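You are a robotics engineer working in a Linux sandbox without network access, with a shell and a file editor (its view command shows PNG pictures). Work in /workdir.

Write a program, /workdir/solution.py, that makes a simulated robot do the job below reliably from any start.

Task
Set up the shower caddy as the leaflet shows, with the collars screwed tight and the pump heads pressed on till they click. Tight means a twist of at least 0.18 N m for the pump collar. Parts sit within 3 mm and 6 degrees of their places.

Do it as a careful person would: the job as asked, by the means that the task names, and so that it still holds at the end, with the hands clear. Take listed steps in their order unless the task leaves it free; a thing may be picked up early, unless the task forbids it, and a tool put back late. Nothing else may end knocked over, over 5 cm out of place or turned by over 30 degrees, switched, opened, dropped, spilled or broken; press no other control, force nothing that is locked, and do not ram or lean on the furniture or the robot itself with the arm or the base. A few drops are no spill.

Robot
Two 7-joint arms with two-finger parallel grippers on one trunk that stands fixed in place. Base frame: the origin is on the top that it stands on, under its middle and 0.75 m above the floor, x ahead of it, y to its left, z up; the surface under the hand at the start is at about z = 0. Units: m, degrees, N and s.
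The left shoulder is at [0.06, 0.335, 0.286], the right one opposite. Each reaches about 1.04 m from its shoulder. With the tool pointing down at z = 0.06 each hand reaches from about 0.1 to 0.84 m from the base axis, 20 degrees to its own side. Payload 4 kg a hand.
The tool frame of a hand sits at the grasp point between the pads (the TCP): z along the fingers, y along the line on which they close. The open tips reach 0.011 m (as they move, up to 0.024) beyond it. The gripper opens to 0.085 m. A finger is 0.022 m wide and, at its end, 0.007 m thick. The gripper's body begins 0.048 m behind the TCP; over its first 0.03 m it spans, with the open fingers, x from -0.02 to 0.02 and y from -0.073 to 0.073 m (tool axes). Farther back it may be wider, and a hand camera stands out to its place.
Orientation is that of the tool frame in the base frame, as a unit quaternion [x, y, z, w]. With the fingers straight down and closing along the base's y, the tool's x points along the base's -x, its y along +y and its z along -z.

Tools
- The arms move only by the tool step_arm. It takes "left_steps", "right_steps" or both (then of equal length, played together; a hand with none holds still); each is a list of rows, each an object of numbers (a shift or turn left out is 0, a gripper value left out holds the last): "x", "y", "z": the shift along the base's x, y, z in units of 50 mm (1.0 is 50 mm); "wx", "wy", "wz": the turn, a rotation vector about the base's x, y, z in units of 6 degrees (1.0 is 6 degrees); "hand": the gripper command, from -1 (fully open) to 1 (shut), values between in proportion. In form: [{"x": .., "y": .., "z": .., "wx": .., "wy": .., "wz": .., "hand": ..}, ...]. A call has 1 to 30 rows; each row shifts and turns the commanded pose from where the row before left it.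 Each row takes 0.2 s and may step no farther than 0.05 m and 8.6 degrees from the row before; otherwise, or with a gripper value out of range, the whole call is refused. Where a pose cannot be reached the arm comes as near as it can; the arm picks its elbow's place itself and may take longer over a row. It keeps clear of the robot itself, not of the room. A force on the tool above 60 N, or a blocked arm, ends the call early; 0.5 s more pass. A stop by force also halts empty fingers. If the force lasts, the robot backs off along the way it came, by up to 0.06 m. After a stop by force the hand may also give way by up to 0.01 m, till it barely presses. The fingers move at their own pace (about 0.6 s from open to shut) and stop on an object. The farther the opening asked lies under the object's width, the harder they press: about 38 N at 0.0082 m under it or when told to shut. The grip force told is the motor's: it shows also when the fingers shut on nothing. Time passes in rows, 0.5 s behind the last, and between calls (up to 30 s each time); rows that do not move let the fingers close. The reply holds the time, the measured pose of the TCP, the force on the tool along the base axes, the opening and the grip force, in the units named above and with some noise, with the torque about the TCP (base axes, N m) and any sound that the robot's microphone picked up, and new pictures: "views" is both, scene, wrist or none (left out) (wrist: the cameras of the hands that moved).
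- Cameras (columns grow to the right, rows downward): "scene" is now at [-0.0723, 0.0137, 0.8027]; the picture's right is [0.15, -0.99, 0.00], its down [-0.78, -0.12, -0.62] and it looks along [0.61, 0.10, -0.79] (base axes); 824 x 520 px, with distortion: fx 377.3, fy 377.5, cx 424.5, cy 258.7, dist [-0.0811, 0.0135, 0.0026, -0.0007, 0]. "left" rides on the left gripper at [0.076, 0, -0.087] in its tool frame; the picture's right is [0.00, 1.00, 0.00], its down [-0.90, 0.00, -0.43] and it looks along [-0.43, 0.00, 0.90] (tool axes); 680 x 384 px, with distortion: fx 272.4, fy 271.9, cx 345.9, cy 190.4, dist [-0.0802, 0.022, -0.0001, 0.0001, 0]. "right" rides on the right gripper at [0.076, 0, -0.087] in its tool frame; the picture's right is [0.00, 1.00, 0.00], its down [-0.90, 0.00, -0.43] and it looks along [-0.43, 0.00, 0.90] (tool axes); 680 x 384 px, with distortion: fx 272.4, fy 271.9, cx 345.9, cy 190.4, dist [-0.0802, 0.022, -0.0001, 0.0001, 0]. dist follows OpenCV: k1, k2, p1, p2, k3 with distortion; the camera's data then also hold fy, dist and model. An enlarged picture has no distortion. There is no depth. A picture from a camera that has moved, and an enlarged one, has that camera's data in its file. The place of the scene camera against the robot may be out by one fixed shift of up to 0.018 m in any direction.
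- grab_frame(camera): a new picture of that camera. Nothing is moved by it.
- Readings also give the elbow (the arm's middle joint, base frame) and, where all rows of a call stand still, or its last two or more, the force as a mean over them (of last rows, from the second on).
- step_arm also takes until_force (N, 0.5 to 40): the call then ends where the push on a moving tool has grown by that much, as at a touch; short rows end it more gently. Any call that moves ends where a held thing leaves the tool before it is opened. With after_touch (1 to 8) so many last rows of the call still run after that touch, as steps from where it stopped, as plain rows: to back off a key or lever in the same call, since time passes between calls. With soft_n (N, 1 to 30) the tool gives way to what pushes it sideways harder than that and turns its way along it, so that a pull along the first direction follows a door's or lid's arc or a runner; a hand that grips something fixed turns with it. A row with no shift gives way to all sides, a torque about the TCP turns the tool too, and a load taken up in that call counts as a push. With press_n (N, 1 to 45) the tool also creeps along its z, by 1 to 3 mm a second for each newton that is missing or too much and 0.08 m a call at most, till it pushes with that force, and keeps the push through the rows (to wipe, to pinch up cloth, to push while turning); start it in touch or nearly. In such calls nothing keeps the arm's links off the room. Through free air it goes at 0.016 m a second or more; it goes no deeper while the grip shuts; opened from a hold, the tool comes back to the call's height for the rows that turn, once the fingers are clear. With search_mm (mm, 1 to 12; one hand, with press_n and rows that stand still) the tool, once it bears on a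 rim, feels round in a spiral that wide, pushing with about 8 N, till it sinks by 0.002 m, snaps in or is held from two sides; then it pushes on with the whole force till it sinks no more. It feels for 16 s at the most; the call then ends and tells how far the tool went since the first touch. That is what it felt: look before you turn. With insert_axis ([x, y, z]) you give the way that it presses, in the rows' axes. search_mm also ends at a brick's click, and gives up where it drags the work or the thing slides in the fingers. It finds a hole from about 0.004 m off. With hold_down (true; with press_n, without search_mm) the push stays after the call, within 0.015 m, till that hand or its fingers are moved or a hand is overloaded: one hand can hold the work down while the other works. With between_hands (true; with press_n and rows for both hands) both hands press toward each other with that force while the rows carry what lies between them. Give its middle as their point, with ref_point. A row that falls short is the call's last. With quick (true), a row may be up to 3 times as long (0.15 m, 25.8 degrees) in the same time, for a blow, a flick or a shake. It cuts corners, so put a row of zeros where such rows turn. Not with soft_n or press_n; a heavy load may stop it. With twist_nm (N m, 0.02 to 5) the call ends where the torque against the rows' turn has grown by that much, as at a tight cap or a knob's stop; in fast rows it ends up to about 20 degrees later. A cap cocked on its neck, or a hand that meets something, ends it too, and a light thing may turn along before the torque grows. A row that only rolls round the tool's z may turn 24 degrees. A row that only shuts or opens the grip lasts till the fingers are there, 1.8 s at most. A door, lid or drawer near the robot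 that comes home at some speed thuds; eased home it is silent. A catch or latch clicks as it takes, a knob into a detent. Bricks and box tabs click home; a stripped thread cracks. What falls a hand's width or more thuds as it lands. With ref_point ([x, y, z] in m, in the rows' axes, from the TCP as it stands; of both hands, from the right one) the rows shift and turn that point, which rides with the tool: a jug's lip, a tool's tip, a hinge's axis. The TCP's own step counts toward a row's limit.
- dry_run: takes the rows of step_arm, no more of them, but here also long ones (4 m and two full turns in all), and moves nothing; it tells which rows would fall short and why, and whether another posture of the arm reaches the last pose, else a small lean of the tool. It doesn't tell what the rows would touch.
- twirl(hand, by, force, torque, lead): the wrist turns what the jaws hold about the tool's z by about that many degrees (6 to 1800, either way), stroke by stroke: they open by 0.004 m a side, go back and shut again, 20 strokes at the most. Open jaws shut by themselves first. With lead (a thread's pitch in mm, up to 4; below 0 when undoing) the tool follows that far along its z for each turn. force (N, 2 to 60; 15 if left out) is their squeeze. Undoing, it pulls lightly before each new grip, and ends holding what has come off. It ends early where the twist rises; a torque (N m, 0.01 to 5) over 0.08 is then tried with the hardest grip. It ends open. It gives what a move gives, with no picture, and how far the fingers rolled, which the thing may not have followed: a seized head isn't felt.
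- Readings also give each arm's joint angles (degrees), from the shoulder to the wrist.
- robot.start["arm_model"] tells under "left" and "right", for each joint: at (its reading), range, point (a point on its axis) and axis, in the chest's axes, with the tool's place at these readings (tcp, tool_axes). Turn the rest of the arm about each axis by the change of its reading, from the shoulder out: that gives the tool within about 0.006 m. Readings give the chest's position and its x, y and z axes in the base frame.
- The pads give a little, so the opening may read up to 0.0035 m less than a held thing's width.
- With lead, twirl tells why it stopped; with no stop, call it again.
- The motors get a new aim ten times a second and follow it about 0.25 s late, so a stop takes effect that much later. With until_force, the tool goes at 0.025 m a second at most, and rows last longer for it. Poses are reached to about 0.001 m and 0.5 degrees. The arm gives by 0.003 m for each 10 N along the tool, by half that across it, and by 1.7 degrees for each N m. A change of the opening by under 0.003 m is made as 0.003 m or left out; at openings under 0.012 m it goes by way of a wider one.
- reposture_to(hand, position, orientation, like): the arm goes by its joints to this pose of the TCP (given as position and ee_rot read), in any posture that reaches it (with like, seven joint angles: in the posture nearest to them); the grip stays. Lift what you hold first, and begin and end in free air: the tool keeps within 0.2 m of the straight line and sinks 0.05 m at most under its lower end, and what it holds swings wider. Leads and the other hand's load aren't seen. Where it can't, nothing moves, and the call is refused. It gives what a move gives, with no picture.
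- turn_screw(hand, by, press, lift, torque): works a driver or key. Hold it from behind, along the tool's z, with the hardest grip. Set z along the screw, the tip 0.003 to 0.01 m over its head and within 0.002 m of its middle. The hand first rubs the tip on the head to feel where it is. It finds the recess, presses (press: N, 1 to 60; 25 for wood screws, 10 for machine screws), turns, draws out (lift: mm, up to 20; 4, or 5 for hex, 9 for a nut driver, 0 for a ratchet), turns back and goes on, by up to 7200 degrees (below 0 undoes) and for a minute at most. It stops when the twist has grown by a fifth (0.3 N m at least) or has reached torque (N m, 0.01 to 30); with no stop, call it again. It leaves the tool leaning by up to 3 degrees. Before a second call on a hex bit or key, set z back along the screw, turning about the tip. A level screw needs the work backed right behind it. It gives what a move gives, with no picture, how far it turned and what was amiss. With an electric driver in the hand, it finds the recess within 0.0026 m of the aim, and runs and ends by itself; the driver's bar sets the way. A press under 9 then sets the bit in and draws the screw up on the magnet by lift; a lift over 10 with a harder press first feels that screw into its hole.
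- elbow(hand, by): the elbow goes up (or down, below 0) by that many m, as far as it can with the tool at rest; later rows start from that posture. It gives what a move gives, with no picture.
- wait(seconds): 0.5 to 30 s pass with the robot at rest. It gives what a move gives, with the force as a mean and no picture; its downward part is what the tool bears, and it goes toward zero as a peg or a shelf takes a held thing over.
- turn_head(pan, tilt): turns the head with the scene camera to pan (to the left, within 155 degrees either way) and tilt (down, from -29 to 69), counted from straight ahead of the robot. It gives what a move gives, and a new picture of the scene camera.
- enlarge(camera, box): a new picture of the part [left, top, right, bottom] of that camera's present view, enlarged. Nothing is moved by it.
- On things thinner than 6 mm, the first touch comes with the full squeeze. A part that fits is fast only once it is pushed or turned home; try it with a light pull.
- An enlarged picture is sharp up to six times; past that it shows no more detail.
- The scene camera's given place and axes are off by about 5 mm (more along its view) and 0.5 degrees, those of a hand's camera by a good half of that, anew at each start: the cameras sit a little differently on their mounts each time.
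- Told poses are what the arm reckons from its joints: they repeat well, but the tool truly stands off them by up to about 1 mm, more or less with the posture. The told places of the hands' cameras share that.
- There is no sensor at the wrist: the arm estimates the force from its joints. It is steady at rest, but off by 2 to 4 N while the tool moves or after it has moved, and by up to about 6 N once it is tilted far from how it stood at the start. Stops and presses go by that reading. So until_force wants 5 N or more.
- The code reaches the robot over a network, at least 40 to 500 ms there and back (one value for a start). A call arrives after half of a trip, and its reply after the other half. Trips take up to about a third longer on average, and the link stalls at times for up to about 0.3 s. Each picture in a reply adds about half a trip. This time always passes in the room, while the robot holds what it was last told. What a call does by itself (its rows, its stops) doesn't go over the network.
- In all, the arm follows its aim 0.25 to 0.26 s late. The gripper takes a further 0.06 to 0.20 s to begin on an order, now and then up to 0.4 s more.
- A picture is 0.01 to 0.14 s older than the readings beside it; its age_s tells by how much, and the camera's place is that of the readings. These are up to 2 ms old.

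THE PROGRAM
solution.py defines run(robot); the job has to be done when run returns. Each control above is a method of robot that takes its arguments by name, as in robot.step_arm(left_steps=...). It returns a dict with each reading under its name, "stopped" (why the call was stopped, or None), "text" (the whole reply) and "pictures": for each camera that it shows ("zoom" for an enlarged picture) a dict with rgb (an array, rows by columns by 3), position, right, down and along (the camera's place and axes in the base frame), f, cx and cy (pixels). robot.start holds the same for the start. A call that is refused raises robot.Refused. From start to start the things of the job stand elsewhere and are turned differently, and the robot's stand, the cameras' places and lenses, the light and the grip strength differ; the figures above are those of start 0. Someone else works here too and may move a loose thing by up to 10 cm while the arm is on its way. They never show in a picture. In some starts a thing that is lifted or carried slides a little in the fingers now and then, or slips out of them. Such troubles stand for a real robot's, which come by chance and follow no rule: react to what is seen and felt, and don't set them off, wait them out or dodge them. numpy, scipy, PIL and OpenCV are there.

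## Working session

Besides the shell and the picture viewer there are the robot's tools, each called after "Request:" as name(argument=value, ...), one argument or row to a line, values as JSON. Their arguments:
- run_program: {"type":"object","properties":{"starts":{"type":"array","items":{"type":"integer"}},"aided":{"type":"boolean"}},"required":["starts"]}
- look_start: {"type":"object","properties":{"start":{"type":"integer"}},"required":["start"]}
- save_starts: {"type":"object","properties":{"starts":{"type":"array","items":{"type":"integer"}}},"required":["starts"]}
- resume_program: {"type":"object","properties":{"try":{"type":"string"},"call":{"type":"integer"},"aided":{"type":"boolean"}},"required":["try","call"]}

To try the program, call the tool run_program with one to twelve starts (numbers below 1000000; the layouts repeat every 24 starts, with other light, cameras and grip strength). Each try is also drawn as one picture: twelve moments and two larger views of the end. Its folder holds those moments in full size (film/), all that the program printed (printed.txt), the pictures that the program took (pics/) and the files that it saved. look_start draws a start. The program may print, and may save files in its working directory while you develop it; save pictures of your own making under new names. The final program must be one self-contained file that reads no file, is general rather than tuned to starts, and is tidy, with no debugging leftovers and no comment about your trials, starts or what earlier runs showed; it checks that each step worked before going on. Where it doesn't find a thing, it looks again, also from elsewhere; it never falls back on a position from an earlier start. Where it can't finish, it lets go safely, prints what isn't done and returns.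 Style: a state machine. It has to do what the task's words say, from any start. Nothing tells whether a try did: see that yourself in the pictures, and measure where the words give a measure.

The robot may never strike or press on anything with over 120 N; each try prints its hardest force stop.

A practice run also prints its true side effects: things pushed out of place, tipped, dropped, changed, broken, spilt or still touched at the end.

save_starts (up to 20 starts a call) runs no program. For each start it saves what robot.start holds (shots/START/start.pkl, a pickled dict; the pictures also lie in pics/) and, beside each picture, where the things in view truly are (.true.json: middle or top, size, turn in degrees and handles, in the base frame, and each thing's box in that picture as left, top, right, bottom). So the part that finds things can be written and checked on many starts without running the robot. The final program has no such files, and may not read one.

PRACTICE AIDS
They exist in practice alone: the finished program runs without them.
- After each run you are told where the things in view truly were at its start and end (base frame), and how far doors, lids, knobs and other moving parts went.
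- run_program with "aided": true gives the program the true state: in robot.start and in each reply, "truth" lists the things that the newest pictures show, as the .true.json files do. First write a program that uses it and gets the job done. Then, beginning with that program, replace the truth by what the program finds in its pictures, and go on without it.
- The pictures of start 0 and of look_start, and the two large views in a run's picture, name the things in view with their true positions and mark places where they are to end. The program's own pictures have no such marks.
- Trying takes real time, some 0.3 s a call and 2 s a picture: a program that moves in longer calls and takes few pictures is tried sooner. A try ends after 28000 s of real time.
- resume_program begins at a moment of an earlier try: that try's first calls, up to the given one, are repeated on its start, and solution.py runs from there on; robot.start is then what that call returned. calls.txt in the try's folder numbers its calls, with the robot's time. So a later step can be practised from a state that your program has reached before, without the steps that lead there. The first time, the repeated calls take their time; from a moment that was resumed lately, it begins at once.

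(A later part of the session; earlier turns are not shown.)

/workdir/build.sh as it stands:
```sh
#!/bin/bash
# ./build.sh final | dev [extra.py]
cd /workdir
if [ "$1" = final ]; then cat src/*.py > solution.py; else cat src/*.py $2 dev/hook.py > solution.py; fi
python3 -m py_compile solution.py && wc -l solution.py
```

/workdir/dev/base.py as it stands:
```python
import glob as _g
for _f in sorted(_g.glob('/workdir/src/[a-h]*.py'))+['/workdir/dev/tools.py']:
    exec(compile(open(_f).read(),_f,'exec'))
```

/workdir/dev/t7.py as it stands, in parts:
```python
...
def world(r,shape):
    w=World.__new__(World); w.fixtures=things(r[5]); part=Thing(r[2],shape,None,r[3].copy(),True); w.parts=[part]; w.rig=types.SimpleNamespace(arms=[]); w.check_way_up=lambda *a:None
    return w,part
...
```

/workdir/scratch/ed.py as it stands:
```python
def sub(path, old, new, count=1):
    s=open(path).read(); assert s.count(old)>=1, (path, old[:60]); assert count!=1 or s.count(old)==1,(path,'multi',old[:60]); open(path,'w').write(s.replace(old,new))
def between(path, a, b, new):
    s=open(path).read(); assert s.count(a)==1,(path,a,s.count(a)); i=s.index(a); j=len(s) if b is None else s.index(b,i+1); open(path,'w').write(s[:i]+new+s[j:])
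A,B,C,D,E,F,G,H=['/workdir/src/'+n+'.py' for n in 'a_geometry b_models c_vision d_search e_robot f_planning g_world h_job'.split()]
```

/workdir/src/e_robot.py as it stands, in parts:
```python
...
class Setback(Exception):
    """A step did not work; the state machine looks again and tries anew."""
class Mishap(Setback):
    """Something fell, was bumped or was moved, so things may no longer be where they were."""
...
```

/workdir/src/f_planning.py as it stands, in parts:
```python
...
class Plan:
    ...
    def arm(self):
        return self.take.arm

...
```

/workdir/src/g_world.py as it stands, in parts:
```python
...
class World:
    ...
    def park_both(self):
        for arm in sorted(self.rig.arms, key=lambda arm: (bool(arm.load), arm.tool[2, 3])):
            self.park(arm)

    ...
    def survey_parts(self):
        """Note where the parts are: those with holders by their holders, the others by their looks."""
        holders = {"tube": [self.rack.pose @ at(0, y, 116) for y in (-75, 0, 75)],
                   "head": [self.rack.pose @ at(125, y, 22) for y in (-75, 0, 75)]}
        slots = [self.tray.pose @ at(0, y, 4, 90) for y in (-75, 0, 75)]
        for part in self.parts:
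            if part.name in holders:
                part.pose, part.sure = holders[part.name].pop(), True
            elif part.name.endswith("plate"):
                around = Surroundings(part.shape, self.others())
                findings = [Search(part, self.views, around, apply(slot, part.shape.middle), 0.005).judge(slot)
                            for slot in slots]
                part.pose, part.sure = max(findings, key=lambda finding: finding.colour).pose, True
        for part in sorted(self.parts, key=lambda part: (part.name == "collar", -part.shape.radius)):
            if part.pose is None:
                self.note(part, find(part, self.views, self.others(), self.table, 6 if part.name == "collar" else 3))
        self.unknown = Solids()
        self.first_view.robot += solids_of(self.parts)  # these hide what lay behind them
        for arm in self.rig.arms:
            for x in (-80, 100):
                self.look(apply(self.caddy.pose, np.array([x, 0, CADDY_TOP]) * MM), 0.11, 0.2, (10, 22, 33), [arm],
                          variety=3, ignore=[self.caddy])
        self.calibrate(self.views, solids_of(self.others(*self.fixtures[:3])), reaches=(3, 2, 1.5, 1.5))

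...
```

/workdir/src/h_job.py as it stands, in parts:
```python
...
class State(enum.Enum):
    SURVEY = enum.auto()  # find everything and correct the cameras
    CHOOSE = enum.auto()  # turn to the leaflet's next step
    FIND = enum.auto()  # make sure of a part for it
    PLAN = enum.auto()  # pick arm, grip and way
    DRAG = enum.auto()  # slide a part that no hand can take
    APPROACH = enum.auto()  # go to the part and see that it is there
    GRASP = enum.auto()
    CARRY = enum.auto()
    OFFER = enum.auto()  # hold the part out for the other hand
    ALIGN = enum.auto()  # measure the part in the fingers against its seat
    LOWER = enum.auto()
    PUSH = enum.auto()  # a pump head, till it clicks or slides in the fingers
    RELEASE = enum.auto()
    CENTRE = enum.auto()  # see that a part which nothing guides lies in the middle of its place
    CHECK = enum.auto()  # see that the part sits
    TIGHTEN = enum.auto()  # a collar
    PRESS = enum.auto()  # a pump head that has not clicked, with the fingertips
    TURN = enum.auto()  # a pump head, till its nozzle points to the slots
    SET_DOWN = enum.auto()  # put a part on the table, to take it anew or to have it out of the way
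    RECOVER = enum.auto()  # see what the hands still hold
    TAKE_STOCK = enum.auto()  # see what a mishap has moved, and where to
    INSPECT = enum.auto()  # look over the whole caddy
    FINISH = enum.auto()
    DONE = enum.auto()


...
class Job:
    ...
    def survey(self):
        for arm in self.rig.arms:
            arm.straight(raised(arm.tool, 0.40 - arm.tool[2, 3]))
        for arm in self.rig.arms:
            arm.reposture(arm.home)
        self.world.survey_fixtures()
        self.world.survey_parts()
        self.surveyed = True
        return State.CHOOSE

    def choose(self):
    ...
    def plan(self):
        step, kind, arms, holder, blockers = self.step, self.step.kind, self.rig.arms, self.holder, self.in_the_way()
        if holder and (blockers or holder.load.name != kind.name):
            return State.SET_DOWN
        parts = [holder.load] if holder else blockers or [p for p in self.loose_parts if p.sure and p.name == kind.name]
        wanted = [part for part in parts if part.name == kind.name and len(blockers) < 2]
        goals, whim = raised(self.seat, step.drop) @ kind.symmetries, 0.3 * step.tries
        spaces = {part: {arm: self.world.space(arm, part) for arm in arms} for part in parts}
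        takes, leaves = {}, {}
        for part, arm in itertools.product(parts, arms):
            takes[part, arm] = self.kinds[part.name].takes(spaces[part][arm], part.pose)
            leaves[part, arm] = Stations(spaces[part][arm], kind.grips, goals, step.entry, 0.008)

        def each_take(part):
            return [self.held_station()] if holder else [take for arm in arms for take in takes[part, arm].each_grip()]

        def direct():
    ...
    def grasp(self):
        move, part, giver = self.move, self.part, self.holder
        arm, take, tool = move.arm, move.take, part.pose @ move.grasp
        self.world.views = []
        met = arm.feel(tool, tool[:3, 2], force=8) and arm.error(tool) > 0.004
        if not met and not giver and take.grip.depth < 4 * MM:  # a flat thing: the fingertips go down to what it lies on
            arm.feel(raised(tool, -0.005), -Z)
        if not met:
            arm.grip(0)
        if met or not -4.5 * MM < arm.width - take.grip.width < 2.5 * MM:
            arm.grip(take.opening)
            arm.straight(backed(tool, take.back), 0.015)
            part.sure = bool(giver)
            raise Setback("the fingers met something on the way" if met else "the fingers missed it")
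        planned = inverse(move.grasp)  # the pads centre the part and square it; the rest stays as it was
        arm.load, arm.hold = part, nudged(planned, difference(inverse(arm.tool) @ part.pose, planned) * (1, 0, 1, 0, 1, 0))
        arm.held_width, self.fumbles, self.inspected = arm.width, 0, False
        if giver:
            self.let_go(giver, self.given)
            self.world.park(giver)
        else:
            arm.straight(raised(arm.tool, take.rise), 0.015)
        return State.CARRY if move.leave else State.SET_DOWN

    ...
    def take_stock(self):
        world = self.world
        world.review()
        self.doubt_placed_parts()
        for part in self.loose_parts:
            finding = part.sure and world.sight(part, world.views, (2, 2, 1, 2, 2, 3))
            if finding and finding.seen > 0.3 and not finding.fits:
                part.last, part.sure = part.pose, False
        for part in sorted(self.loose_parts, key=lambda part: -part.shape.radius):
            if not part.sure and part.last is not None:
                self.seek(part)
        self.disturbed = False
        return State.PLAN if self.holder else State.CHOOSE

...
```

View /workdir/scratch/o.png

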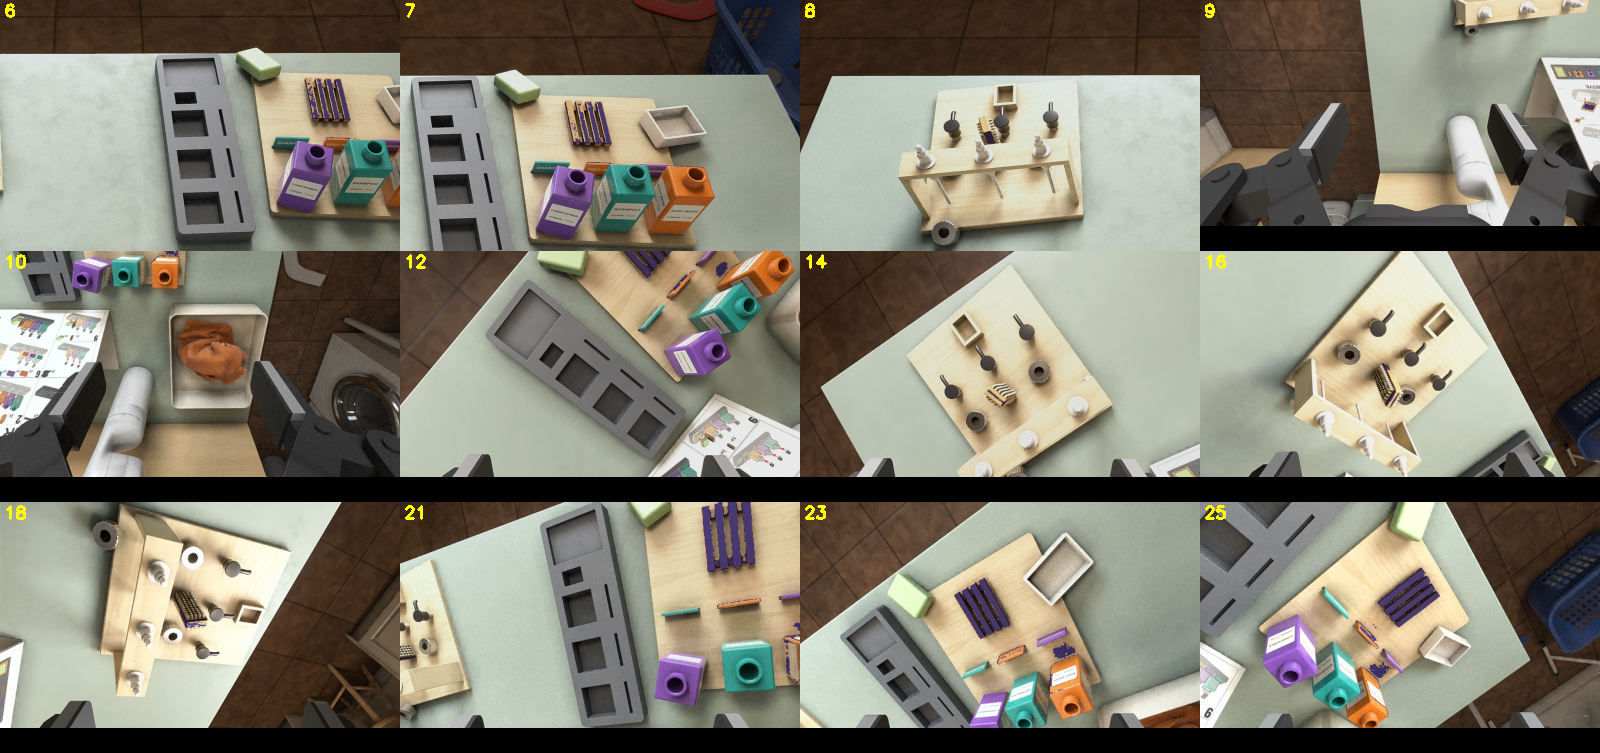

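```bash
cd /workdir/scratch && cat > e1.py <<'EOF'
from ed import *
sub(G,'self.table, 6 if part.name == "collar" else 3))','self.table, 8))')
sub(H,'''        self.surveyed = True
        return State.CHOOSE
''','''        self.surveyed, self.disturbed = True, not all(part.sure for part in self.world.parts)
        return State.TAKE_STOCK if self.disturbed else State.CHOOSE
''')
sub(H,'''            if not part.sure and part.last is not None:
''','''            if not part.sure:
''')
sub(H,'# see what a mishap has moved, and where to','# see what a mishap has moved, and find every part that is missing')
sub(H,'''            return State.SET_DOWN
        for self.part in parts:
''','''            return State.SET_DOWN
        if not all(arm.parked for arm in arms):
            self.world.park_both()
            raise Setback("there is no way to it from where the arms stood")
        for self.part in parts:
''')
sub(H,'''raise Setback("the fingers met something on the way" if met else "the fingers missed it")''','''raise Mishap("the fingers met something on the way") if met else Setback("the fingers missed it")''')
EOF
python3 e1.py; cd ..; ./build.sh dev; ls runs/022_start9/pics | head -40; sed -n '/^def leaflet_shape/,/^def tub_shape/p' src/b_models.py
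```

```text
2941 solution.py
066_zoom.json
066_zoom.png
068_scene.json
068_scene.png
072_zoom.json
072_zoom.png
074_zoom.json
074_zoom.png
078_zoom.json
078_zoom.png
080_zoom.json
080_zoom.png
083_scene.json
083_scene.png
084_scene.json
084_scene.png
085_scene.json
085_scene.png
086_scene.json
086_scene.png
087_scene.json
087_scene.png
def leaflet_shape():
    """Origin under the middle of the sheet's lower edge, x out of its printed side."""
    slope = turn(Y, -30)
    shape = Shape("white chrome grey", 10, trust=0.3).box((2, 420, 296), slope @ (-1, 0, 148) + 4 * Z, axes=slope)
    shape.box((188, 420, 2.5), (-99, 0, 1.25))
    return shape.box((90, 280, 150), (-140, 0, 77), drawn=False)


def tub_shape():
```

Request:
run_program(
  starts=[88,91,92,93,94,98,100],
  aided=true,
)

```text
start 88: the program ran to its end; ended at 1194 s after 502 calls; force stops 0; side effects: none; picture: runs/031_start88/film.png
truly, at the start (base frame, m): shower caddy middle [0.555, -0.035, 0.015], turned -80.0 degrees; refill bottle middle [0.405, -0.37, 0.068], turned 90.0 degrees; pump tube middle [0.405, 0.195, 0.084], turned 90.0 degrees; name plate middle [0.48, -0.295, 0.021], turned 90.0 degrees; refill bottle middle [0.383, -0.257, 0.068], turned 114.0 degrees; pump tube middle [0.405, 0.27, 0.084], turned 90.0 degrees; name plate middle [0.48, -0.445, 0.021], turned 90.0 degrees; refill bottle middle [0.343, -0.446, 0.063], turned -125.0 degrees; pump tube middle [0.405, 0.345, 0.084], turned 90.0 degrees; name plate middle [0.48, -0.37, 0.021], turned 90.0 degrees; drip dish middle [0.629, -0.475, 0.023], turned 74.0 degrees; soap grid middle [0.57, -0.365, 0.02], turned 90.0 degrees; olive soap middle [0.57, -0.29, 0.023], turned 90.0 degrees; hand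 brush middle [0.602, 0.341, 0.054], turned 132.0 degrees; pump collar middle [0.598, 0.218, 0.019], turned 96.0 degrees; pump head middle [0.54, 0.195, 0.032], turned 90.0 degrees
truly, at the end (base frame, m): shower caddy middle [0.554, -0.036, 0.015], turned -80.0 degrees; refill bottle middle [0.547, 0.093, 0.064], turned 100.0 degrees; pump tube middle [0.547, 0.093, 0.086], turned 71.0 degrees; name plate middle [0.496, 0.084, 0.035], turned 100.0 degrees; refill bottle middle [0.56, 0.019, 0.064], turned -169.0 degrees; pump tube middle [0.559, 0.019, 0.086], turned 71.0 degrees; name plate middle [0.51, 0.011, 0.035], turned -80.0 degrees; refill bottle middle [0.573, -0.054, 0.064], turned 11.0 degrees; pump tube middle [0.573, -0.054, 0.086], turned 59.0 degrees; name plate middle [0.523, -0.063, 0.035], turned -80.0 degrees; drip dish middle [0.578, -0.162, 0.033], turned 100.0 degrees; soap grid middle [0.579, -0.162, 0.045], turned 101.0 degrees; olive soap middle [0.579, -0.161, 0.063], turned 100.0 degrees; hand brush middle [0.582, -0.105, 0.052], turned 101.0 degrees; pump collar middle [0.547, 0.093, 0.115], turned -37.0 degrees; pump head middle [0.563, -0.056, 0.155], turned -79.0 degrees
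orange plate: there is no way to it from where the arms stood
soap: it is not where it was
the caddy is set up

start 91: the program ran to its end; ended at 1508 s after 586 calls; force stops 0; side effects: none; picture: runs/031_start91/film.png
truly, at the start (base frame, m): shower caddy middle [0.52, -0.075, 0.015], turned 134.0 degrees; refill bottle middle [0.63, -0.416, 0.025], turned 134.0 degrees; pump tube middle [0.271, 0.059, 0.084], turned 132.0 degrees; name plate middle [0.69, -0.223, 0.021], turned 136.0 degrees; refill bottle middle [0.62, -0.29, 0.068], turned -42.0 degrees; pump tube middle [0.22, 0.115, 0.084], turned 132.0 degrees; name plate middle [0.797, -0.328, 0.021], turned 136.0 degrees; refill bottle middle [0.767, -0.402, 0.068], turned -52.0 degrees; pump tube middle [0.17, 0.171, 0.084], turned 132.0 degrees; name plate middle [0.744, -0.275, 0.021], turned 136.0 degrees; drip dish middle [0.915, -0.245, 0.023], turned -74.0 degrees; soap grid middle [0.803, -0.188, 0.02], turned 158.0 degrees; olive soap middle [0.747, -0.1, 0.022], turned -85.0 degrees; hand brush middle [0.312, 0.302, 0.054], turned 96.0 degrees; pump collar middle [0.401, 0.216, 0.019], turned 142.0 degrees; pump head middle [0.371, 0.15, 0.032], turned 132.0 degrees
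truly, at the end (base frame, m): shower caddy middle [0.519, -0.075, 0.015], turned 134.0 degrees; refill bottle middle [0.597, -0.178, 0.064], turned -136.0 degrees; pump tube middle [0.597, -0.178, 0.086], turned 90.0 degrees; name plate middle [0.633, -0.142, 0.035], turned -46.0 degrees; refill bottle middle [0.545, -0.124, 0.064], turned -135.0 degrees; pump tube middle [0.545, -0.124, 0.086], turned 89.0 degrees; name plate middle [0.582, -0.089, 0.035], turned -46.0 degrees; refill bottle middle [0.492, -0.07, 0.064], turned -136.0 degrees; pump tube middle [0.492, -0.07, 0.086], turned 45.0 degrees; name plate middle [0.53, -0.035, 0.035], turned -46.0 degrees; drip dish middle [0.43, 0.017, 0.033], turned -46.0 degrees; soap grid middle [0.43, 0.017, 0.045], turned 134.0 degrees; olive soap middle [0.43, 0.018, 0.063], turned -46.0 degrees; hand brush middle [0.458, -0.033, 0.052], turned 134.0 degrees; pump collar middle [0.597, -0.178, 0.115], turned 29.0 degrees; pump head middle [0.605, -0.171, 0.156], turned 134.0 degrees
soap: it is off the middle
soap: it is off the middle
the caddy is set up

start 92: the program ran to its end; ended at 1131 s after 482 calls; force stops 0; side effects: none; picture: runs/031_start92/film.png
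truly, at the start (base frame, m): shower caddy middle [0.486, -0.088, 0.015], turned -21.0 degrees; refill bottle middle [0.396, -0.358, 0.068], turned 85.0 degrees; pump tube middle [0.426, 0.192, 0.084], turned 95.0 degrees; name plate middle [0.477, -0.289, 0.021], turned 85.0 degrees; refill bottle middle [0.402, -0.283, 0.068], turned 85.0 degrees; pump tube middle [0.42, 0.266, 0.084], turned 95.0 degrees; name plate middle [0.465, -0.439, 0.021], turned 85.0 degrees; refill bottle middle [0.412, -0.448, 0.068], turned -138.0 degrees; pump tube middle [0.413, 0.341, 0.084], turned 95.0 degrees; name plate middle [0.471, -0.364, 0.021], turned 85.0 degrees; drip dish middle [0.569, -0.492, 0.022], turned 118.0 degrees; soap grid middle [0.54, -0.366, 0.02], turned 101.0 degrees; olive soap middle [0.639, -0.278, 0.022], turned 71.0 degrees; hand brush middle [0.472, 0.248, 0.054], turned -151.0 degrees; pump collar middle [0.491, 0.197, 0.019], turned 95.0 degrees; pump head middle [0.561, 0.203, 0.032], turned 95.0 degrees
truly, at the end (base frame, m): shower caddy middle [0.486, -0.088, 0.015], turned -22.0 degrees; refill bottle middle [0.372, -0.027, 0.064], turned -111.0 degrees; pump tube middle [0.372, -0.027, 0.086], turned 81.0 degrees; name plate middle [0.354, -0.075, 0.035], turned 159.0 degrees; refill bottle middle [0.442, -0.055, 0.064], turned 69.0 degrees; pump tube middle [0.442, -0.055, 0.086], turned 65.0 degrees; name plate middle [0.424, -0.103, 0.035], turned -22.0 degrees; refill bottle middle [0.511, -0.082, 0.064], turned -111.0 degrees; pump tube middle [0.512, -0.082, 0.086], turned 53.0 degrees; name plate middle [0.493, -0.13, 0.035], turned -22.0 degrees; drip dish middle [0.605, -0.135, 0.033], turned 158.0 degrees; soap grid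 middle [0.605, -0.135, 0.045], turned 158.0 degrees; olive soap middle [0.605, -0.136, 0.063], turned 159.0 degrees; hand brush middle [0.56, -0.101, 0.052], turned 158.0 degrees; pump collar middle [0.511, -0.082, 0.115], turned -45.0 degrees; pump head middle [0.508, -0.092, 0.155], turned -21.0 degrees
soap: it is off the middle
the caddy is set up

start 93: the program ran to its end; ended at 1271 s after 536 calls; force stops 0; side effects: none; picture: runs/031_start93/film.png
truly, at the start (base frame, m): shower caddy middle [0.489, -0.07, 0.015], turned 132.0 degrees; refill bottle middle [0.684, -0.332, 0.068], turned 136.0 degrees; pump tube middle [0.282, 0.062, 0.084], turned 136.0 degrees; name plate middle [0.682, -0.226, 0.021], turned 136.0 degrees; refill bottle middle [0.61, -0.261, 0.068], turned 29.0 degrees; pump tube middle [0.229, 0.114, 0.084], turned 136.0 degrees; name plate middle [0.79, -0.329, 0.021], turned 136.0 degrees; refill bottle middle [0.752, -0.406, 0.068], turned -110.0 degrees; pump tube middle [0.175, 0.167, 0.084], turned 136.0 degrees; name plate middle [0.736, -0.277, 0.021], turned 136.0 degrees; drip dish middle [0.866, -0.262, 0.023], turned 151.0 degrees; soap grid middle [0.794, -0.209, 0.02], turned 136.0 degrees; olive soap middle [0.784, -0.096, 0.021], turned -74.0 degrees; hand brush middle [0.321, 0.287, 0.054], turned 125.0 degrees; pump collar middle [0.478, 0.207, 0.014], turned 92.0 degrees; pump head middle [0.377, 0.158, 0.032], turned 136.0 degrees
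truly, at the end (base frame, m): shower caddy middle [0.489, -0.07, 0.015], turned 132.0 degrees; refill bottle middle [0.564, -0.175, 0.064], turned -137.0 degrees; pump tube middle [0.564, -0.175, 0.086], turned 91.0 degrees; name plate middle [0.603, -0.141, 0.035], turned -48.0 degrees; refill bottle middle [0.514, -0.12, 0.064], turned -47.0 degrees; pump tube middle [0.514, -0.12, 0.086], turned 86.0 degrees; name plate middle [0.552, -0.085, 0.035], turned -47.0 degrees; refill bottle middle [0.463, -0.064, 0.064], turned -138.0 degrees; pump tube middle [0.462, -0.064, 0.086], turned 59.0 degrees; name plate middle [0.501, -0.029, 0.035], turned -47.0 degrees; drip dish middle [0.403, 0.025, 0.033], turned -47.0 degrees; soap grid middle [0.403, 0.025, 0.045], turned 133.0 degrees; olive soap middle [0.403, 0.024, 0.063], turned -47.0 degrees; hand brush middle [0.429, -0.027, 0.052], turned 133.0 degrees; pump collar middle [0.564, -0.175, 0.115], turned 44.0 degrees; pump head middle [0.572, -0.168, 0.155], turned 134.0 degrees
collar: there is no way to carry it
head: the right arm was stopped: stopped in row 5 (right hand): the held thing left the tool; the commanded pose is now the measured one
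the caddy is set up

start 94: the program ran to its end; ended at 1357 s after 475 calls; force stops 0; side effects: none; picture: runs/031_start94/film.png
truly, at the start (base frame, m): shower caddy middle [0.501, -0.13, 0.015], turned -162.0 degrees; refill bottle middle [0.369, -0.374, 0.068], turned -78.0 degrees; pump tube middle [0.405, 0.195, 0.084], turned 90.0 degrees; name plate middle [0.465, -0.301, 0.021], turned 86.0 degrees; refill bottle middle [0.39, -0.296, 0.068], turned 86.0 degrees; pump tube middle [0.405, 0.27, 0.084], turned 90.0 degrees; name plate middle [0.456, -0.451, 0.021], turned 86.0 degrees; refill bottle middle [0.402, -0.468, 0.068], turned 76.0 degrees; pump tube middle [0.405, 0.345, 0.084], turned 90.0 degrees; name plate middle [0.46, -0.376, 0.021], turned 86.0 degrees; drip dish middle [0.546, -0.456, 0.023], turned 86.0 degrees; soap grid middle [0.551, -0.376, 0.02], turned 86.0 degrees; olive soap middle [0.555, -0.301, 0.023], turned 86.0 degrees; hand brush middle [0.611, 0.353, 0.054], turned 60.0 degrees; pump collar middle [0.625, 0.222, 0.019], turned 172.0 degrees; pump head middle [0.54, 0.195, 0.032], turned 90.0 degrees
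truly, at the end (base frame, m): shower caddy middle [0.502, -0.13, 0.015], turned -162.0 degrees; refill bottle middle [0.628, -0.104, 0.064], turned -71.0 degrees; pump tube middle [0.628, -0.103, 0.086], turned 51.0 degrees; name plate middle [0.612, -0.055, 0.035], turned -162.0 degrees; refill bottle middle [0.557, -0.127, 0.064], turned 109.0 degrees; pump tube middle [0.557, -0.128, 0.086], turned 50.0 degrees; name plate middle [0.54, -0.079, 0.035], turned -162.0 degrees; refill bottle middle [0.486, -0.151, 0.064], turned 109.0 degrees; pump tube middle [0.486, -0.15, 0.086], turned 48.0 degrees; name plate middle [0.47, -0.102, 0.035], turned -162.0 degrees; drip dish middle [0.38, -0.17, 0.033], turned -162.0 degrees; soap grid middle [0.38, -0.169, 0.045], turned -162.0 degrees; olive soap middle [0.38, -0.169, 0.063], turned -162.0 degrees; hand brush middle [0.438, -0.167, 0.052], turned -161.0 degrees; pump collar middle [0.628, -0.104, 0.115], turned 159.0 degrees; pump head middle [0.483, -0.14, 0.155], turned -161.0 degrees
the caddy is set up

start 98: the program ran to its end; ended at 1251 s after 495 calls; force stops 0; side effects: none; picture: runs/031_start98/film.png
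truly, at the start (base frame, m): shower caddy middle [0.487, -0.096, 0.015], turned 179.0 degrees; refill bottle middle [0.405, -0.37, 0.068], turned 90.0 degrees; pump tube middle [0.405, 0.195, 0.084], turned 90.0 degrees; name plate middle [0.48, -0.295, 0.021], turned 90.0 degrees; refill bottle middle [0.426, -0.187, 0.043], turned 169.0 degrees; pump tube middle [0.405, 0.27, 0.084], turned 90.0 degrees; name plate middle [0.48, -0.445, 0.021], turned 90.0 degrees; refill bottle middle [0.458, -0.543, 0.025], turned 133.0 degrees; pump tube middle [0.405, 0.345, 0.084], turned 90.0 degrees; name plate middle [0.48, -0.37, 0.021], turned 90.0 degrees; drip dish middle [0.628, -0.483, 0.023], turned -138.0 degrees; soap grid middle [0.605, -0.372, 0.02], turned -11.0 degrees; olive soap middle [0.532, -0.256, 0.023], turned 86.0 degrees; hand brush middle [0.595, 0.323, 0.054], turned 178.0 degrees; pump collar middle [0.623, 0.167, 0.019], turned -106.0 degrees; pump head middle [0.54, 0.195, 0.032], turned 90.0 degrees
truly, at the end (base frame, m): shower caddy middle [0.487, -0.096, 0.015], turned 179.0 degrees; refill bottle middle [0.616, -0.112, 0.064], turned 89.0 degrees; pump tube middle [0.616, -0.112, 0.086], turned 44.0 degrees; name plate middle [0.616, -0.061, 0.035], turned 179.0 degrees; refill bottle middle [0.54, -0.111, 0.064], turned 89.0 degrees; pump tube middle [0.541, -0.111, 0.086], turned 64.0 degrees; name plate middle [0.54, -0.061, 0.035], turned 179.0 degrees; refill bottle middle [0.466, -0.111, 0.064], turned 90.0 degrees; pump tube middle [0.465, -0.11, 0.086], turned 45.0 degrees; name plate middle [0.466, -0.06, 0.035], turned 179.0 degrees; drip dish middle [0.359, -0.094, 0.033], turned -1.0 degrees; soap grid middle [0.359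, -0.094, 0.045], turned -1.0 degrees; olive soap middle [0.359, -0.094, 0.063], turned 179.0 degrees; hand brush middle [0.414, -0.11, 0.052], turned -2.0 degrees; pump collar middle [0.54, -0.111, 0.115], turned -149.0 degrees; pump head middle [0.616, -0.102, 0.155], turned 178.0 degrees
the caddy is set up

start 100: the program ran to its end; ended at 1387 s after 595 calls; force stops 0; side effects: none; picture: runs/031_start100/film.png
truly, at the start (base frame, m): shower caddy middle [0.524, -0.098, 0.015], turned 98.0 degrees; refill bottle middle [0.424, -0.406, 0.068], turned -124.0 degrees; pump tube middle [0.412, 0.152, 0.084], turned 88.0 degrees; name plate middle [0.48, -0.345, 0.021], turned 90.0 degrees; refill bottle middle [0.398, -0.319, 0.068], turned -142.0 degrees; pump tube middle [0.414, 0.227, 0.084], turned 88.0 degrees; name plate middle [0.48, -0.495, 0.021], turned 90.0 degrees; refill bottle middle [0.409, -0.61, 0.025], turned 14.0 degrees; pump tube middle [0.417, 0.302, 0.084], turned 88.0 degrees; name plate middle [0.48, -0.42, 0.021], turned 90.0 degrees; drip dish middle [0.55, -0.511, 0.023], turned 57.0 degrees; soap grid middle [0.57, -0.415, 0.02], turned 90.0 degrees; olive soap middle [0.62, -0.326, 0.023], turned -120.0 degrees; hand brush middle [0.619, 0.32, 0.054], turned 132.0 degrees; pump collar middle [0.476, 0.149, 0.019], turned 88.0 degrees; pump head middle [0.547, 0.147, 0.032], turned 88.0 degrees
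truly, at the end (base frame, m): shower caddy middle [0.521, -0.099, 0.015], turned 97.0 degrees; refill bottle middle [0.522, -0.228, 0.064], turned -82.0 degrees; pump tube middle [0.522, -0.228, 0.086], turned 37.0 degrees; name plate middle [0.572, -0.222, 0.035], turned 97.0 degrees; refill bottle middle [0.513, -0.154, 0.064], turned -83.0 degrees; pump tube middle [0.513, -0.153, 0.086], turned 53.0 degrees; name plate middle [0.564, -0.148, 0.035], turned 97.0 degrees; refill bottle middle [0.631, -0.051, 0.037], turned -161.0 degrees; pump tube middle [0.651, -0.044, 0.03], turned 126.0 degrees; name plate middle [0.555, -0.074, 0.035], turned 97.0 degrees; drip dish middle [0.507, 0.028, 0.033], turned 97.0 degrees; soap grid middle [0.506, 0.028, 0.045], turned 97.0 degrees; olive soap middle [0.506, 0.028, 0.063], turned -83.0 degrees; hand brush middle [0.499, -0.029, 0.052], turned -83.0 degrees; pump collar middle [0.522, -0.228, 0.115], turned 169.0 degrees; pump head middle [0.532, -0.226, 0.155], turned 97.0 degrees
head: it can't be taken out again, but does not seem to sit quite right
orange plate: it does not sit in its place
soap: it is off the middle
head: it can't be taken out again, but does not seem to sit quite right
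the caddy is set up
```

```bash
cd /workdir; grep -n "== head\|SETBACK" runs/031_start100/log.txt | cut -c1-120; awk '/== head/{n++} n==3' runs/031_start100/log.txt | head -60 | cut -c1-240
```

```text
186:[261 800s] == head right cost 0.5 lean 0 w 24 open 0.04/0.04 from [536.9, 147.7, 22.0] y-2.2 t0.0 cpu 0s real 1224s
203:[284 837s] == head right cost 0.5 lean 13 w 24 open 0.04/0.04 from [539.9, 222.6, 22.0] y-2.2 t0.0 cpu 0s real 1286s
220:[307 872s] == head left cost 0.5 lean 0 w 24 open 0.04/0.04 from [542.8, 297.6, 22.0] y-2.2 t0.0 cpu 0s real 1348s
294:[431 1085s] SETBACK orange plate in check : it does not sit in its place
354:[528 1249s] SETBACK soap in centre : it is off the middle
[307 872s] == head left cost 0.5 lean 0 w 24 open 0.04/0.04 from [542.8, 297.6, 22.0] y-2.2 t0.0 cpu 0s real 1348s
[311 879s]   sight head #[310, 311] d[-0.5, 0.4, 0.2] r[0.1, -0.2, -0.1] p0.75 (0.73:1.5/0.72:1.5) c0.73
[312 883s]   feel met=False tool [541.9, 298.4, 50.4] y-2.4 t179.7 part  F[-0.4, -0.3, -0.4]
[313 884s]   grip 0 w=0.0234
[319 892s]   held head #[318, 319] firm p0.72 loose p0.72 [-0.6, -0.3, 0.1] [0.3, -0.9, -0.3] firm (0.69:1.3/0.69:0.8)
[319 892s]   sight caddy #[318] d[0.4, 0.3, 0.0] r[-0.0, -0.0, 0.0] p0.79 (0.79:0.6) c0.42 TRUE[-1.3, -0.6, -1.3] t0 y97.0
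[319 892s]   sight orange bottle #[318] d[-0.3, 0.1, 0.2] r[0.0, -0.0, 0.6] p0.85 (0.85:0.6) c0.70 TRUE[-0.5, -0.7, 0.1] t0 y8.0
[320 895s]   feel met=False tool [504.7, -78.0, 186.8] y6.9 t179.9 part [504.8, -77.7, 158.6] y6.9 t0.1 F[-1.4, -0.6, -0.9]
[321 896s]     step_arm left {'until_force': 6} stopped in row 5 (left hand): FORCE as the tool got F [-0.6, 1.2, -0.6] w 0.0234
[321 896s]   feel met=True tool [506.2, -79.2, 181.5] y6.9 t179.5 part [506.3, -78.7, 153.3] y6.9 t0.4 F[-0.6, 1.2, -0.6]
[322 898s]   push (18, 1) {} tool [507.0, -78.9, 178.4] y6.9 t179.3 part [507.4, -78.6, 150.2] y6.9 t0.5 F[-0.5, 0.8, 14.9]
[323 900s]   push (22, 1) {} tool [507.3, -78.6, 176.8] y6.9 t178.9 part [507.8, -78.5, 148.6] y6.9 t0.9 F[-0.8, 0.7, 22.1]
[324 901s]   push (26, 1) {} tool [508.3, -78.7, 175.9] y6.9 t178.7 part [509.0, -78.6, 147.7] y7.0 t1.2 F[0.6, 1.7, 26.0]
[325 903s]   push (30, 1) {} tool [508.3, -78.7, 175.8] y6.9 t178.4 part [509.1, -78.7, 147.6] y7.0 t1.5 F[0.0, 1.1, 29.9]
[326 905s]   push (34, 1) {} tool [508.2, -78.8, 174.4] y7.0 t178.2 part [509.0, -78.9, 146.2] y7.1 t1.7 F[0.5, 1.9, 32.2]
[327 906s]   push (38, 1) {} tool [508.0, -79.1, 166.3] y7.0 t178.1 part [508.8, -79.3, 138.1] y7.1 t1.8 F[2.2, 1.0, 33.4]
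[328 909s]   push (2, 1.8, 0.18) {} tool [506.7, -79.0, 166.6] y6.9 t179.4 part [507.0, -78.7, 138.4] y6.9 t0.4 F[-0.9, -0.2, 2.3]
[329 910s]   grip 0.04 w=0.0399
[332 912s]   sight head #[331, 332] d[0.2, -1.3, -0.9] r[-3.9, 7.7, -0.4] p0.63 (0.68:1.5/0.55:1.6) c0.19
[332 912s] STATE press
[334 916s]     step_arm left {'until_force': 6} stopped in row 5 (left hand): FORCE as the tool got F [0.8, -0.1, -0.8] w 0.0234
[334 916s]   feel met=True tool [505.3, -78.6, 210.0] y-23.2 t179.7 part  F[0.8, -0.1, -0.8]
[335 919s]   push (30, 2) {} tool [510.2, -79.4, 207.6] y-22.9 t177.8 part  F[4.2, -0.5, 29.2]
[336 922s]     step_arm left {'press_n': 45, 'insert_axis': [-0.09473139685820955, 0.0874362570155787, -0.9916556173432378]} heard: snap F [9.0, 3.8, 32.9] w 0.0234
[336 922s]   push (45, 2) {} tool [513.3, -73.4, 182.9] y-22.5 t177.2 part  F[9.0, 3.8, 32.9]
[337 924s]   push (2, 1.8, 0.18) {} tool [505.8, -76.0, 185.4] y-23.0 t179.7 part  F[0.9, 1.5, 2.6]
[341 927s]   sight head #[340, 341] d[-0.5, -1.4, -1.4] r[1.1, 5.1, 2.6] p0.18 (0.22:1.5/0.13:1.6) c-0.78 UNFIT
[343 931s]   look [0.52, -0.08, 0.15] #343 eye [0.39, -0.12, 0.36] 3s
[345 938s]     reposture_to left {}  F [-1.2, -1.5, -1.8] w 0.0847
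[347 941s]   look [0.52, -0.08, 0.15] #347 eye [0.49, 0.05, 0.36] 7s
[348 941s]   note head [529.8, -62.4, 157.1] y-161.5 t94.0 p0.24 c-0.42 s-0.15
[349 941s]   sight caddy #[343, 347, 349] d[-0.6, -0.1, -0.1] r[-0.0, 0.1, 0.0] p0.74 (0.76:0.4/0.80:0.5/0.71:1.5) c0.26 TRUE[-0.7, -0.5, -1.2] t0 y97.0
[349 941s] == teal plate right cost 1.4 lean 25 w 50 open 0.066/0.066 from [480.7, -344.5, 3.9] y90.1 t0.0 cpu 1s real 1480s
[353 949s]   sight teal plate #[352, 353] d[-0.5, -0.5, 0.2] r[0.1, 0.0, 0.2] p0.77 (0.80:1.1/0.70:1.3) c0.76 TRUE[-0.2, -0.0, -0.1] t0 y90.0
[354 953s]   feel met=False tool [485.2, -345.0, 41.1] y0.6 t154.8 part  F[0.3, 0.8, 0.1]
[355 955s]   grip 0 w=0.05
[363 968s]   held teal plate #[362, 363] firm p0.79 loose p0.81 [-0.2, 0.4, -0.5] [0.9, 0.1, 1.1] firm (0.79:1.2/0.67:0.4) TRUE[0.1, 0.6, -0.2] t0 y96.0
[363 968s]   sight caddy #[362] d[-0.3, -0.7, 0.3] r[0.0, -0.0, -0.1] p0.71 (0.71:0.5) c0.24 TRUE[-0.4, 0.2, -1.6] t0 y97.0
[364 970s]   feel met=False tool [579.8, -221.3, 71.5] y7.1 t154.8 part [573.9, -222.2, 34.3] y96.9 t0.2 F[-0.4, 0.2, 0.9]
[365 972s]   feel met=False tool [579.1, -221.1, 57.2] y7.0 t155.2 part [573.5, -222.1, 20.0] y96.9 t0.3 F[-1.2, 0.1, 0.4]
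[366 973s]   grip 0.066 w=0.0655
[369 975s]   sight teal plate #[368, 369] d[-0.1, 0.3, 0.2] r[-0.1, 0.2, -0.3] p0.81 (0.85:1.1/0.62:0.4) c0.05 TRUE[0.4, 0.8, -0.2] t0 y97.0
[369 975s] == purple plate right cost 1.6 lean 25 w 50 open 0.066/0.066 from [481.0, -494.5, 3.9] y90.1 t0.0 cpu 1s real 1525s
[374 982s]   sight purple plate #[373, 374] d[-0.7, -0.6, 0.2] r[0.1, 0.1, -0.2] p0.78 (0.77:1.1/0.74:1.3) c0.73 TRUE[-0.3, 0.1, -0.1] t0 y90.0
[375 986s]   feel met=False tool [485.3, -495.1, 41.4] y-0.0 t154.8 part  F[-0.2, 1.4, 0.5]
[376 988s]   grip 0 w=0.05
[383 998s]   held purple plate #[382, 383] firm p0.77 loose p0.79 [-0.4, 0.2, -0.1] [0.4, -0.2, 0.6] firm (0.76:1.2/0.70:0.4) TRUE[-0.3, 0.2, -0.1] t0 y97.0
[383 998s]   sight caddy #[382] d[0.2, 0.0, 0.2] r[-0.0, -0.0, 0.3] p0.55 (0.55:0.6) c0.20 TRUE[-0.5, 0.1, -1.5] t0 y97.0
[384 1001s]   feel met=False tool [570.7, -146.7, 70.9] y7.1 t154.9 part [565.3, -147.3, 33.9] y96.9 t0.3 F[-1.1, 0.2, -0.6]
[385 1003s]     step_arm right {'until_force': 6} stopped in row 4 (right hand): FORCE as the tool got F [-2.2, 1.5, 1.7] w 0.05
[385 1003s]   feel met=True tool [570.5, -146.4, 66.8] y7.6 t155.3 part [565.3, -147.1, 29.8] y97.4 t0.3 F[-2.2, 1.5, 1.7]
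[386 1011s]     step_arm right {'press_n': 10, 'insert_axis': [-0.0, -0.0, -1.0], 'search_mm': 4} the right tool went since the first touch: [-0.0017, -0.0017, 0.0001]|stopped in row 5 (right hand): it sank and bears again, or is held from 
[386 1011s]   push (10, 1) {'slant': 0, 'search_mm': 4} tool [568.2, -147.9, 55.6] y7.2 t156.5 part [563.8, -148.4, 18.5] y97.0 t1.5 F[0.0, 2.3, -0.1]
[387 1014s]   push (2, 1.8, 0) {} tool [568.3, -147.9, 55.6] y7.1 t156.5 part [563.9, -148.4, 18.5] y96.9 t1.5 F[-0.6, 1.9, 2.0]
[388 1015s]   grip 0.066 w=0.0655
[391 1016s]   sight purple plate #[390, 391] d[-0.8, -1.2, 0.2] r[0.1, -0.5, -0.7] p0.79 (0.83:1.1/0.61:0.4) c0.04 TRUE[-0.1, 0.5, -0.2] t0 y97.0
[391 1016s] == orange plate right cost 1.2 lean 25 w 50 open 0.066/0.066 from [480.8, -419.5, 3.9] y90.1 t0.0 cpu 0s real 1601s
[396 1024s]   sight orange plate #[395, 396] d[-0.6, -0.5, 0.1] r[0.0, 0.2, 0.1] p0.79 (0.77:1.1/0.76:1.3) c0.78 TRUE[-0.3, 0.0, 0.0] t0 y90.0
[397 1027s]   feel met=False tool [484.6, -420.0, 41.5] y-0.1 t154.9 part  F[1.0, 1.4, 1.2]
[398 1029s]   grip 0 w=0.05
```

```bash
cd /workdir && export OMP_NUM_THREADS=1 OPENBLAS_NUM_THREADS=1 && python3 dev/replay.py 031_start100 331 332 340 341 343 347; sed -n '/^\[33[2-9]/p' runs/031_start100/log.txt | cut -c1-100 | head -3; grep -h "push (" runs/03[01]*/log.txt | grep -v search | awk '{print $4}' | sort | uniq -c; grep -c "STATE press" runs/03[01]*/log.txt runs/029*/log.txt | tr '\n' ' '
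```

```text
ok
[332 912s]   sight head #[331, 332] d[0.2, -1.3, -0.9] r[-3.9, 7.7, -0.4] p0.63 (0.68:1.5/0.55:1.6) 
[332 912s] STATE press
[334 916s]     step_arm left {'until_force': 6} stopped in row 5 (left hand): FORCE as the tool got 
     42 (18,
     92 (2,
     42 (22,
     33 (26,
     38 (30,
     16 (34,
      9 (38,
      1 (42,
     13 (45,
runs/030_start55/log.txt:2 runs/030_start61/log.txt:0 runs/030_start73/log.txt:0 runs/030_start78/log.txt:3 runs/030_start83/log.txt:1 runs/030_start86/log.txt:0 runs/030_start87/log.txt:1 runs/031_start100/log.txt:1 runs/031_start88/log.txt:1 runs/031_start91/log.txt:2 runs/031_start92/log.txt:0 runs/031_start93/log.txt:1 runs/031_start94/log.txt:0 runs/031_start98/log.txt:1 runs/029_start55/log.txt:0 runs/029_start58/log.txt:0 runs/029_start61/log.txt:0 runs/029_start63/log.txt:1 runs/029_start65/log.txt:0 runs/029_start66/log.txt:0 runs/029_start72/log.txt:0 
```

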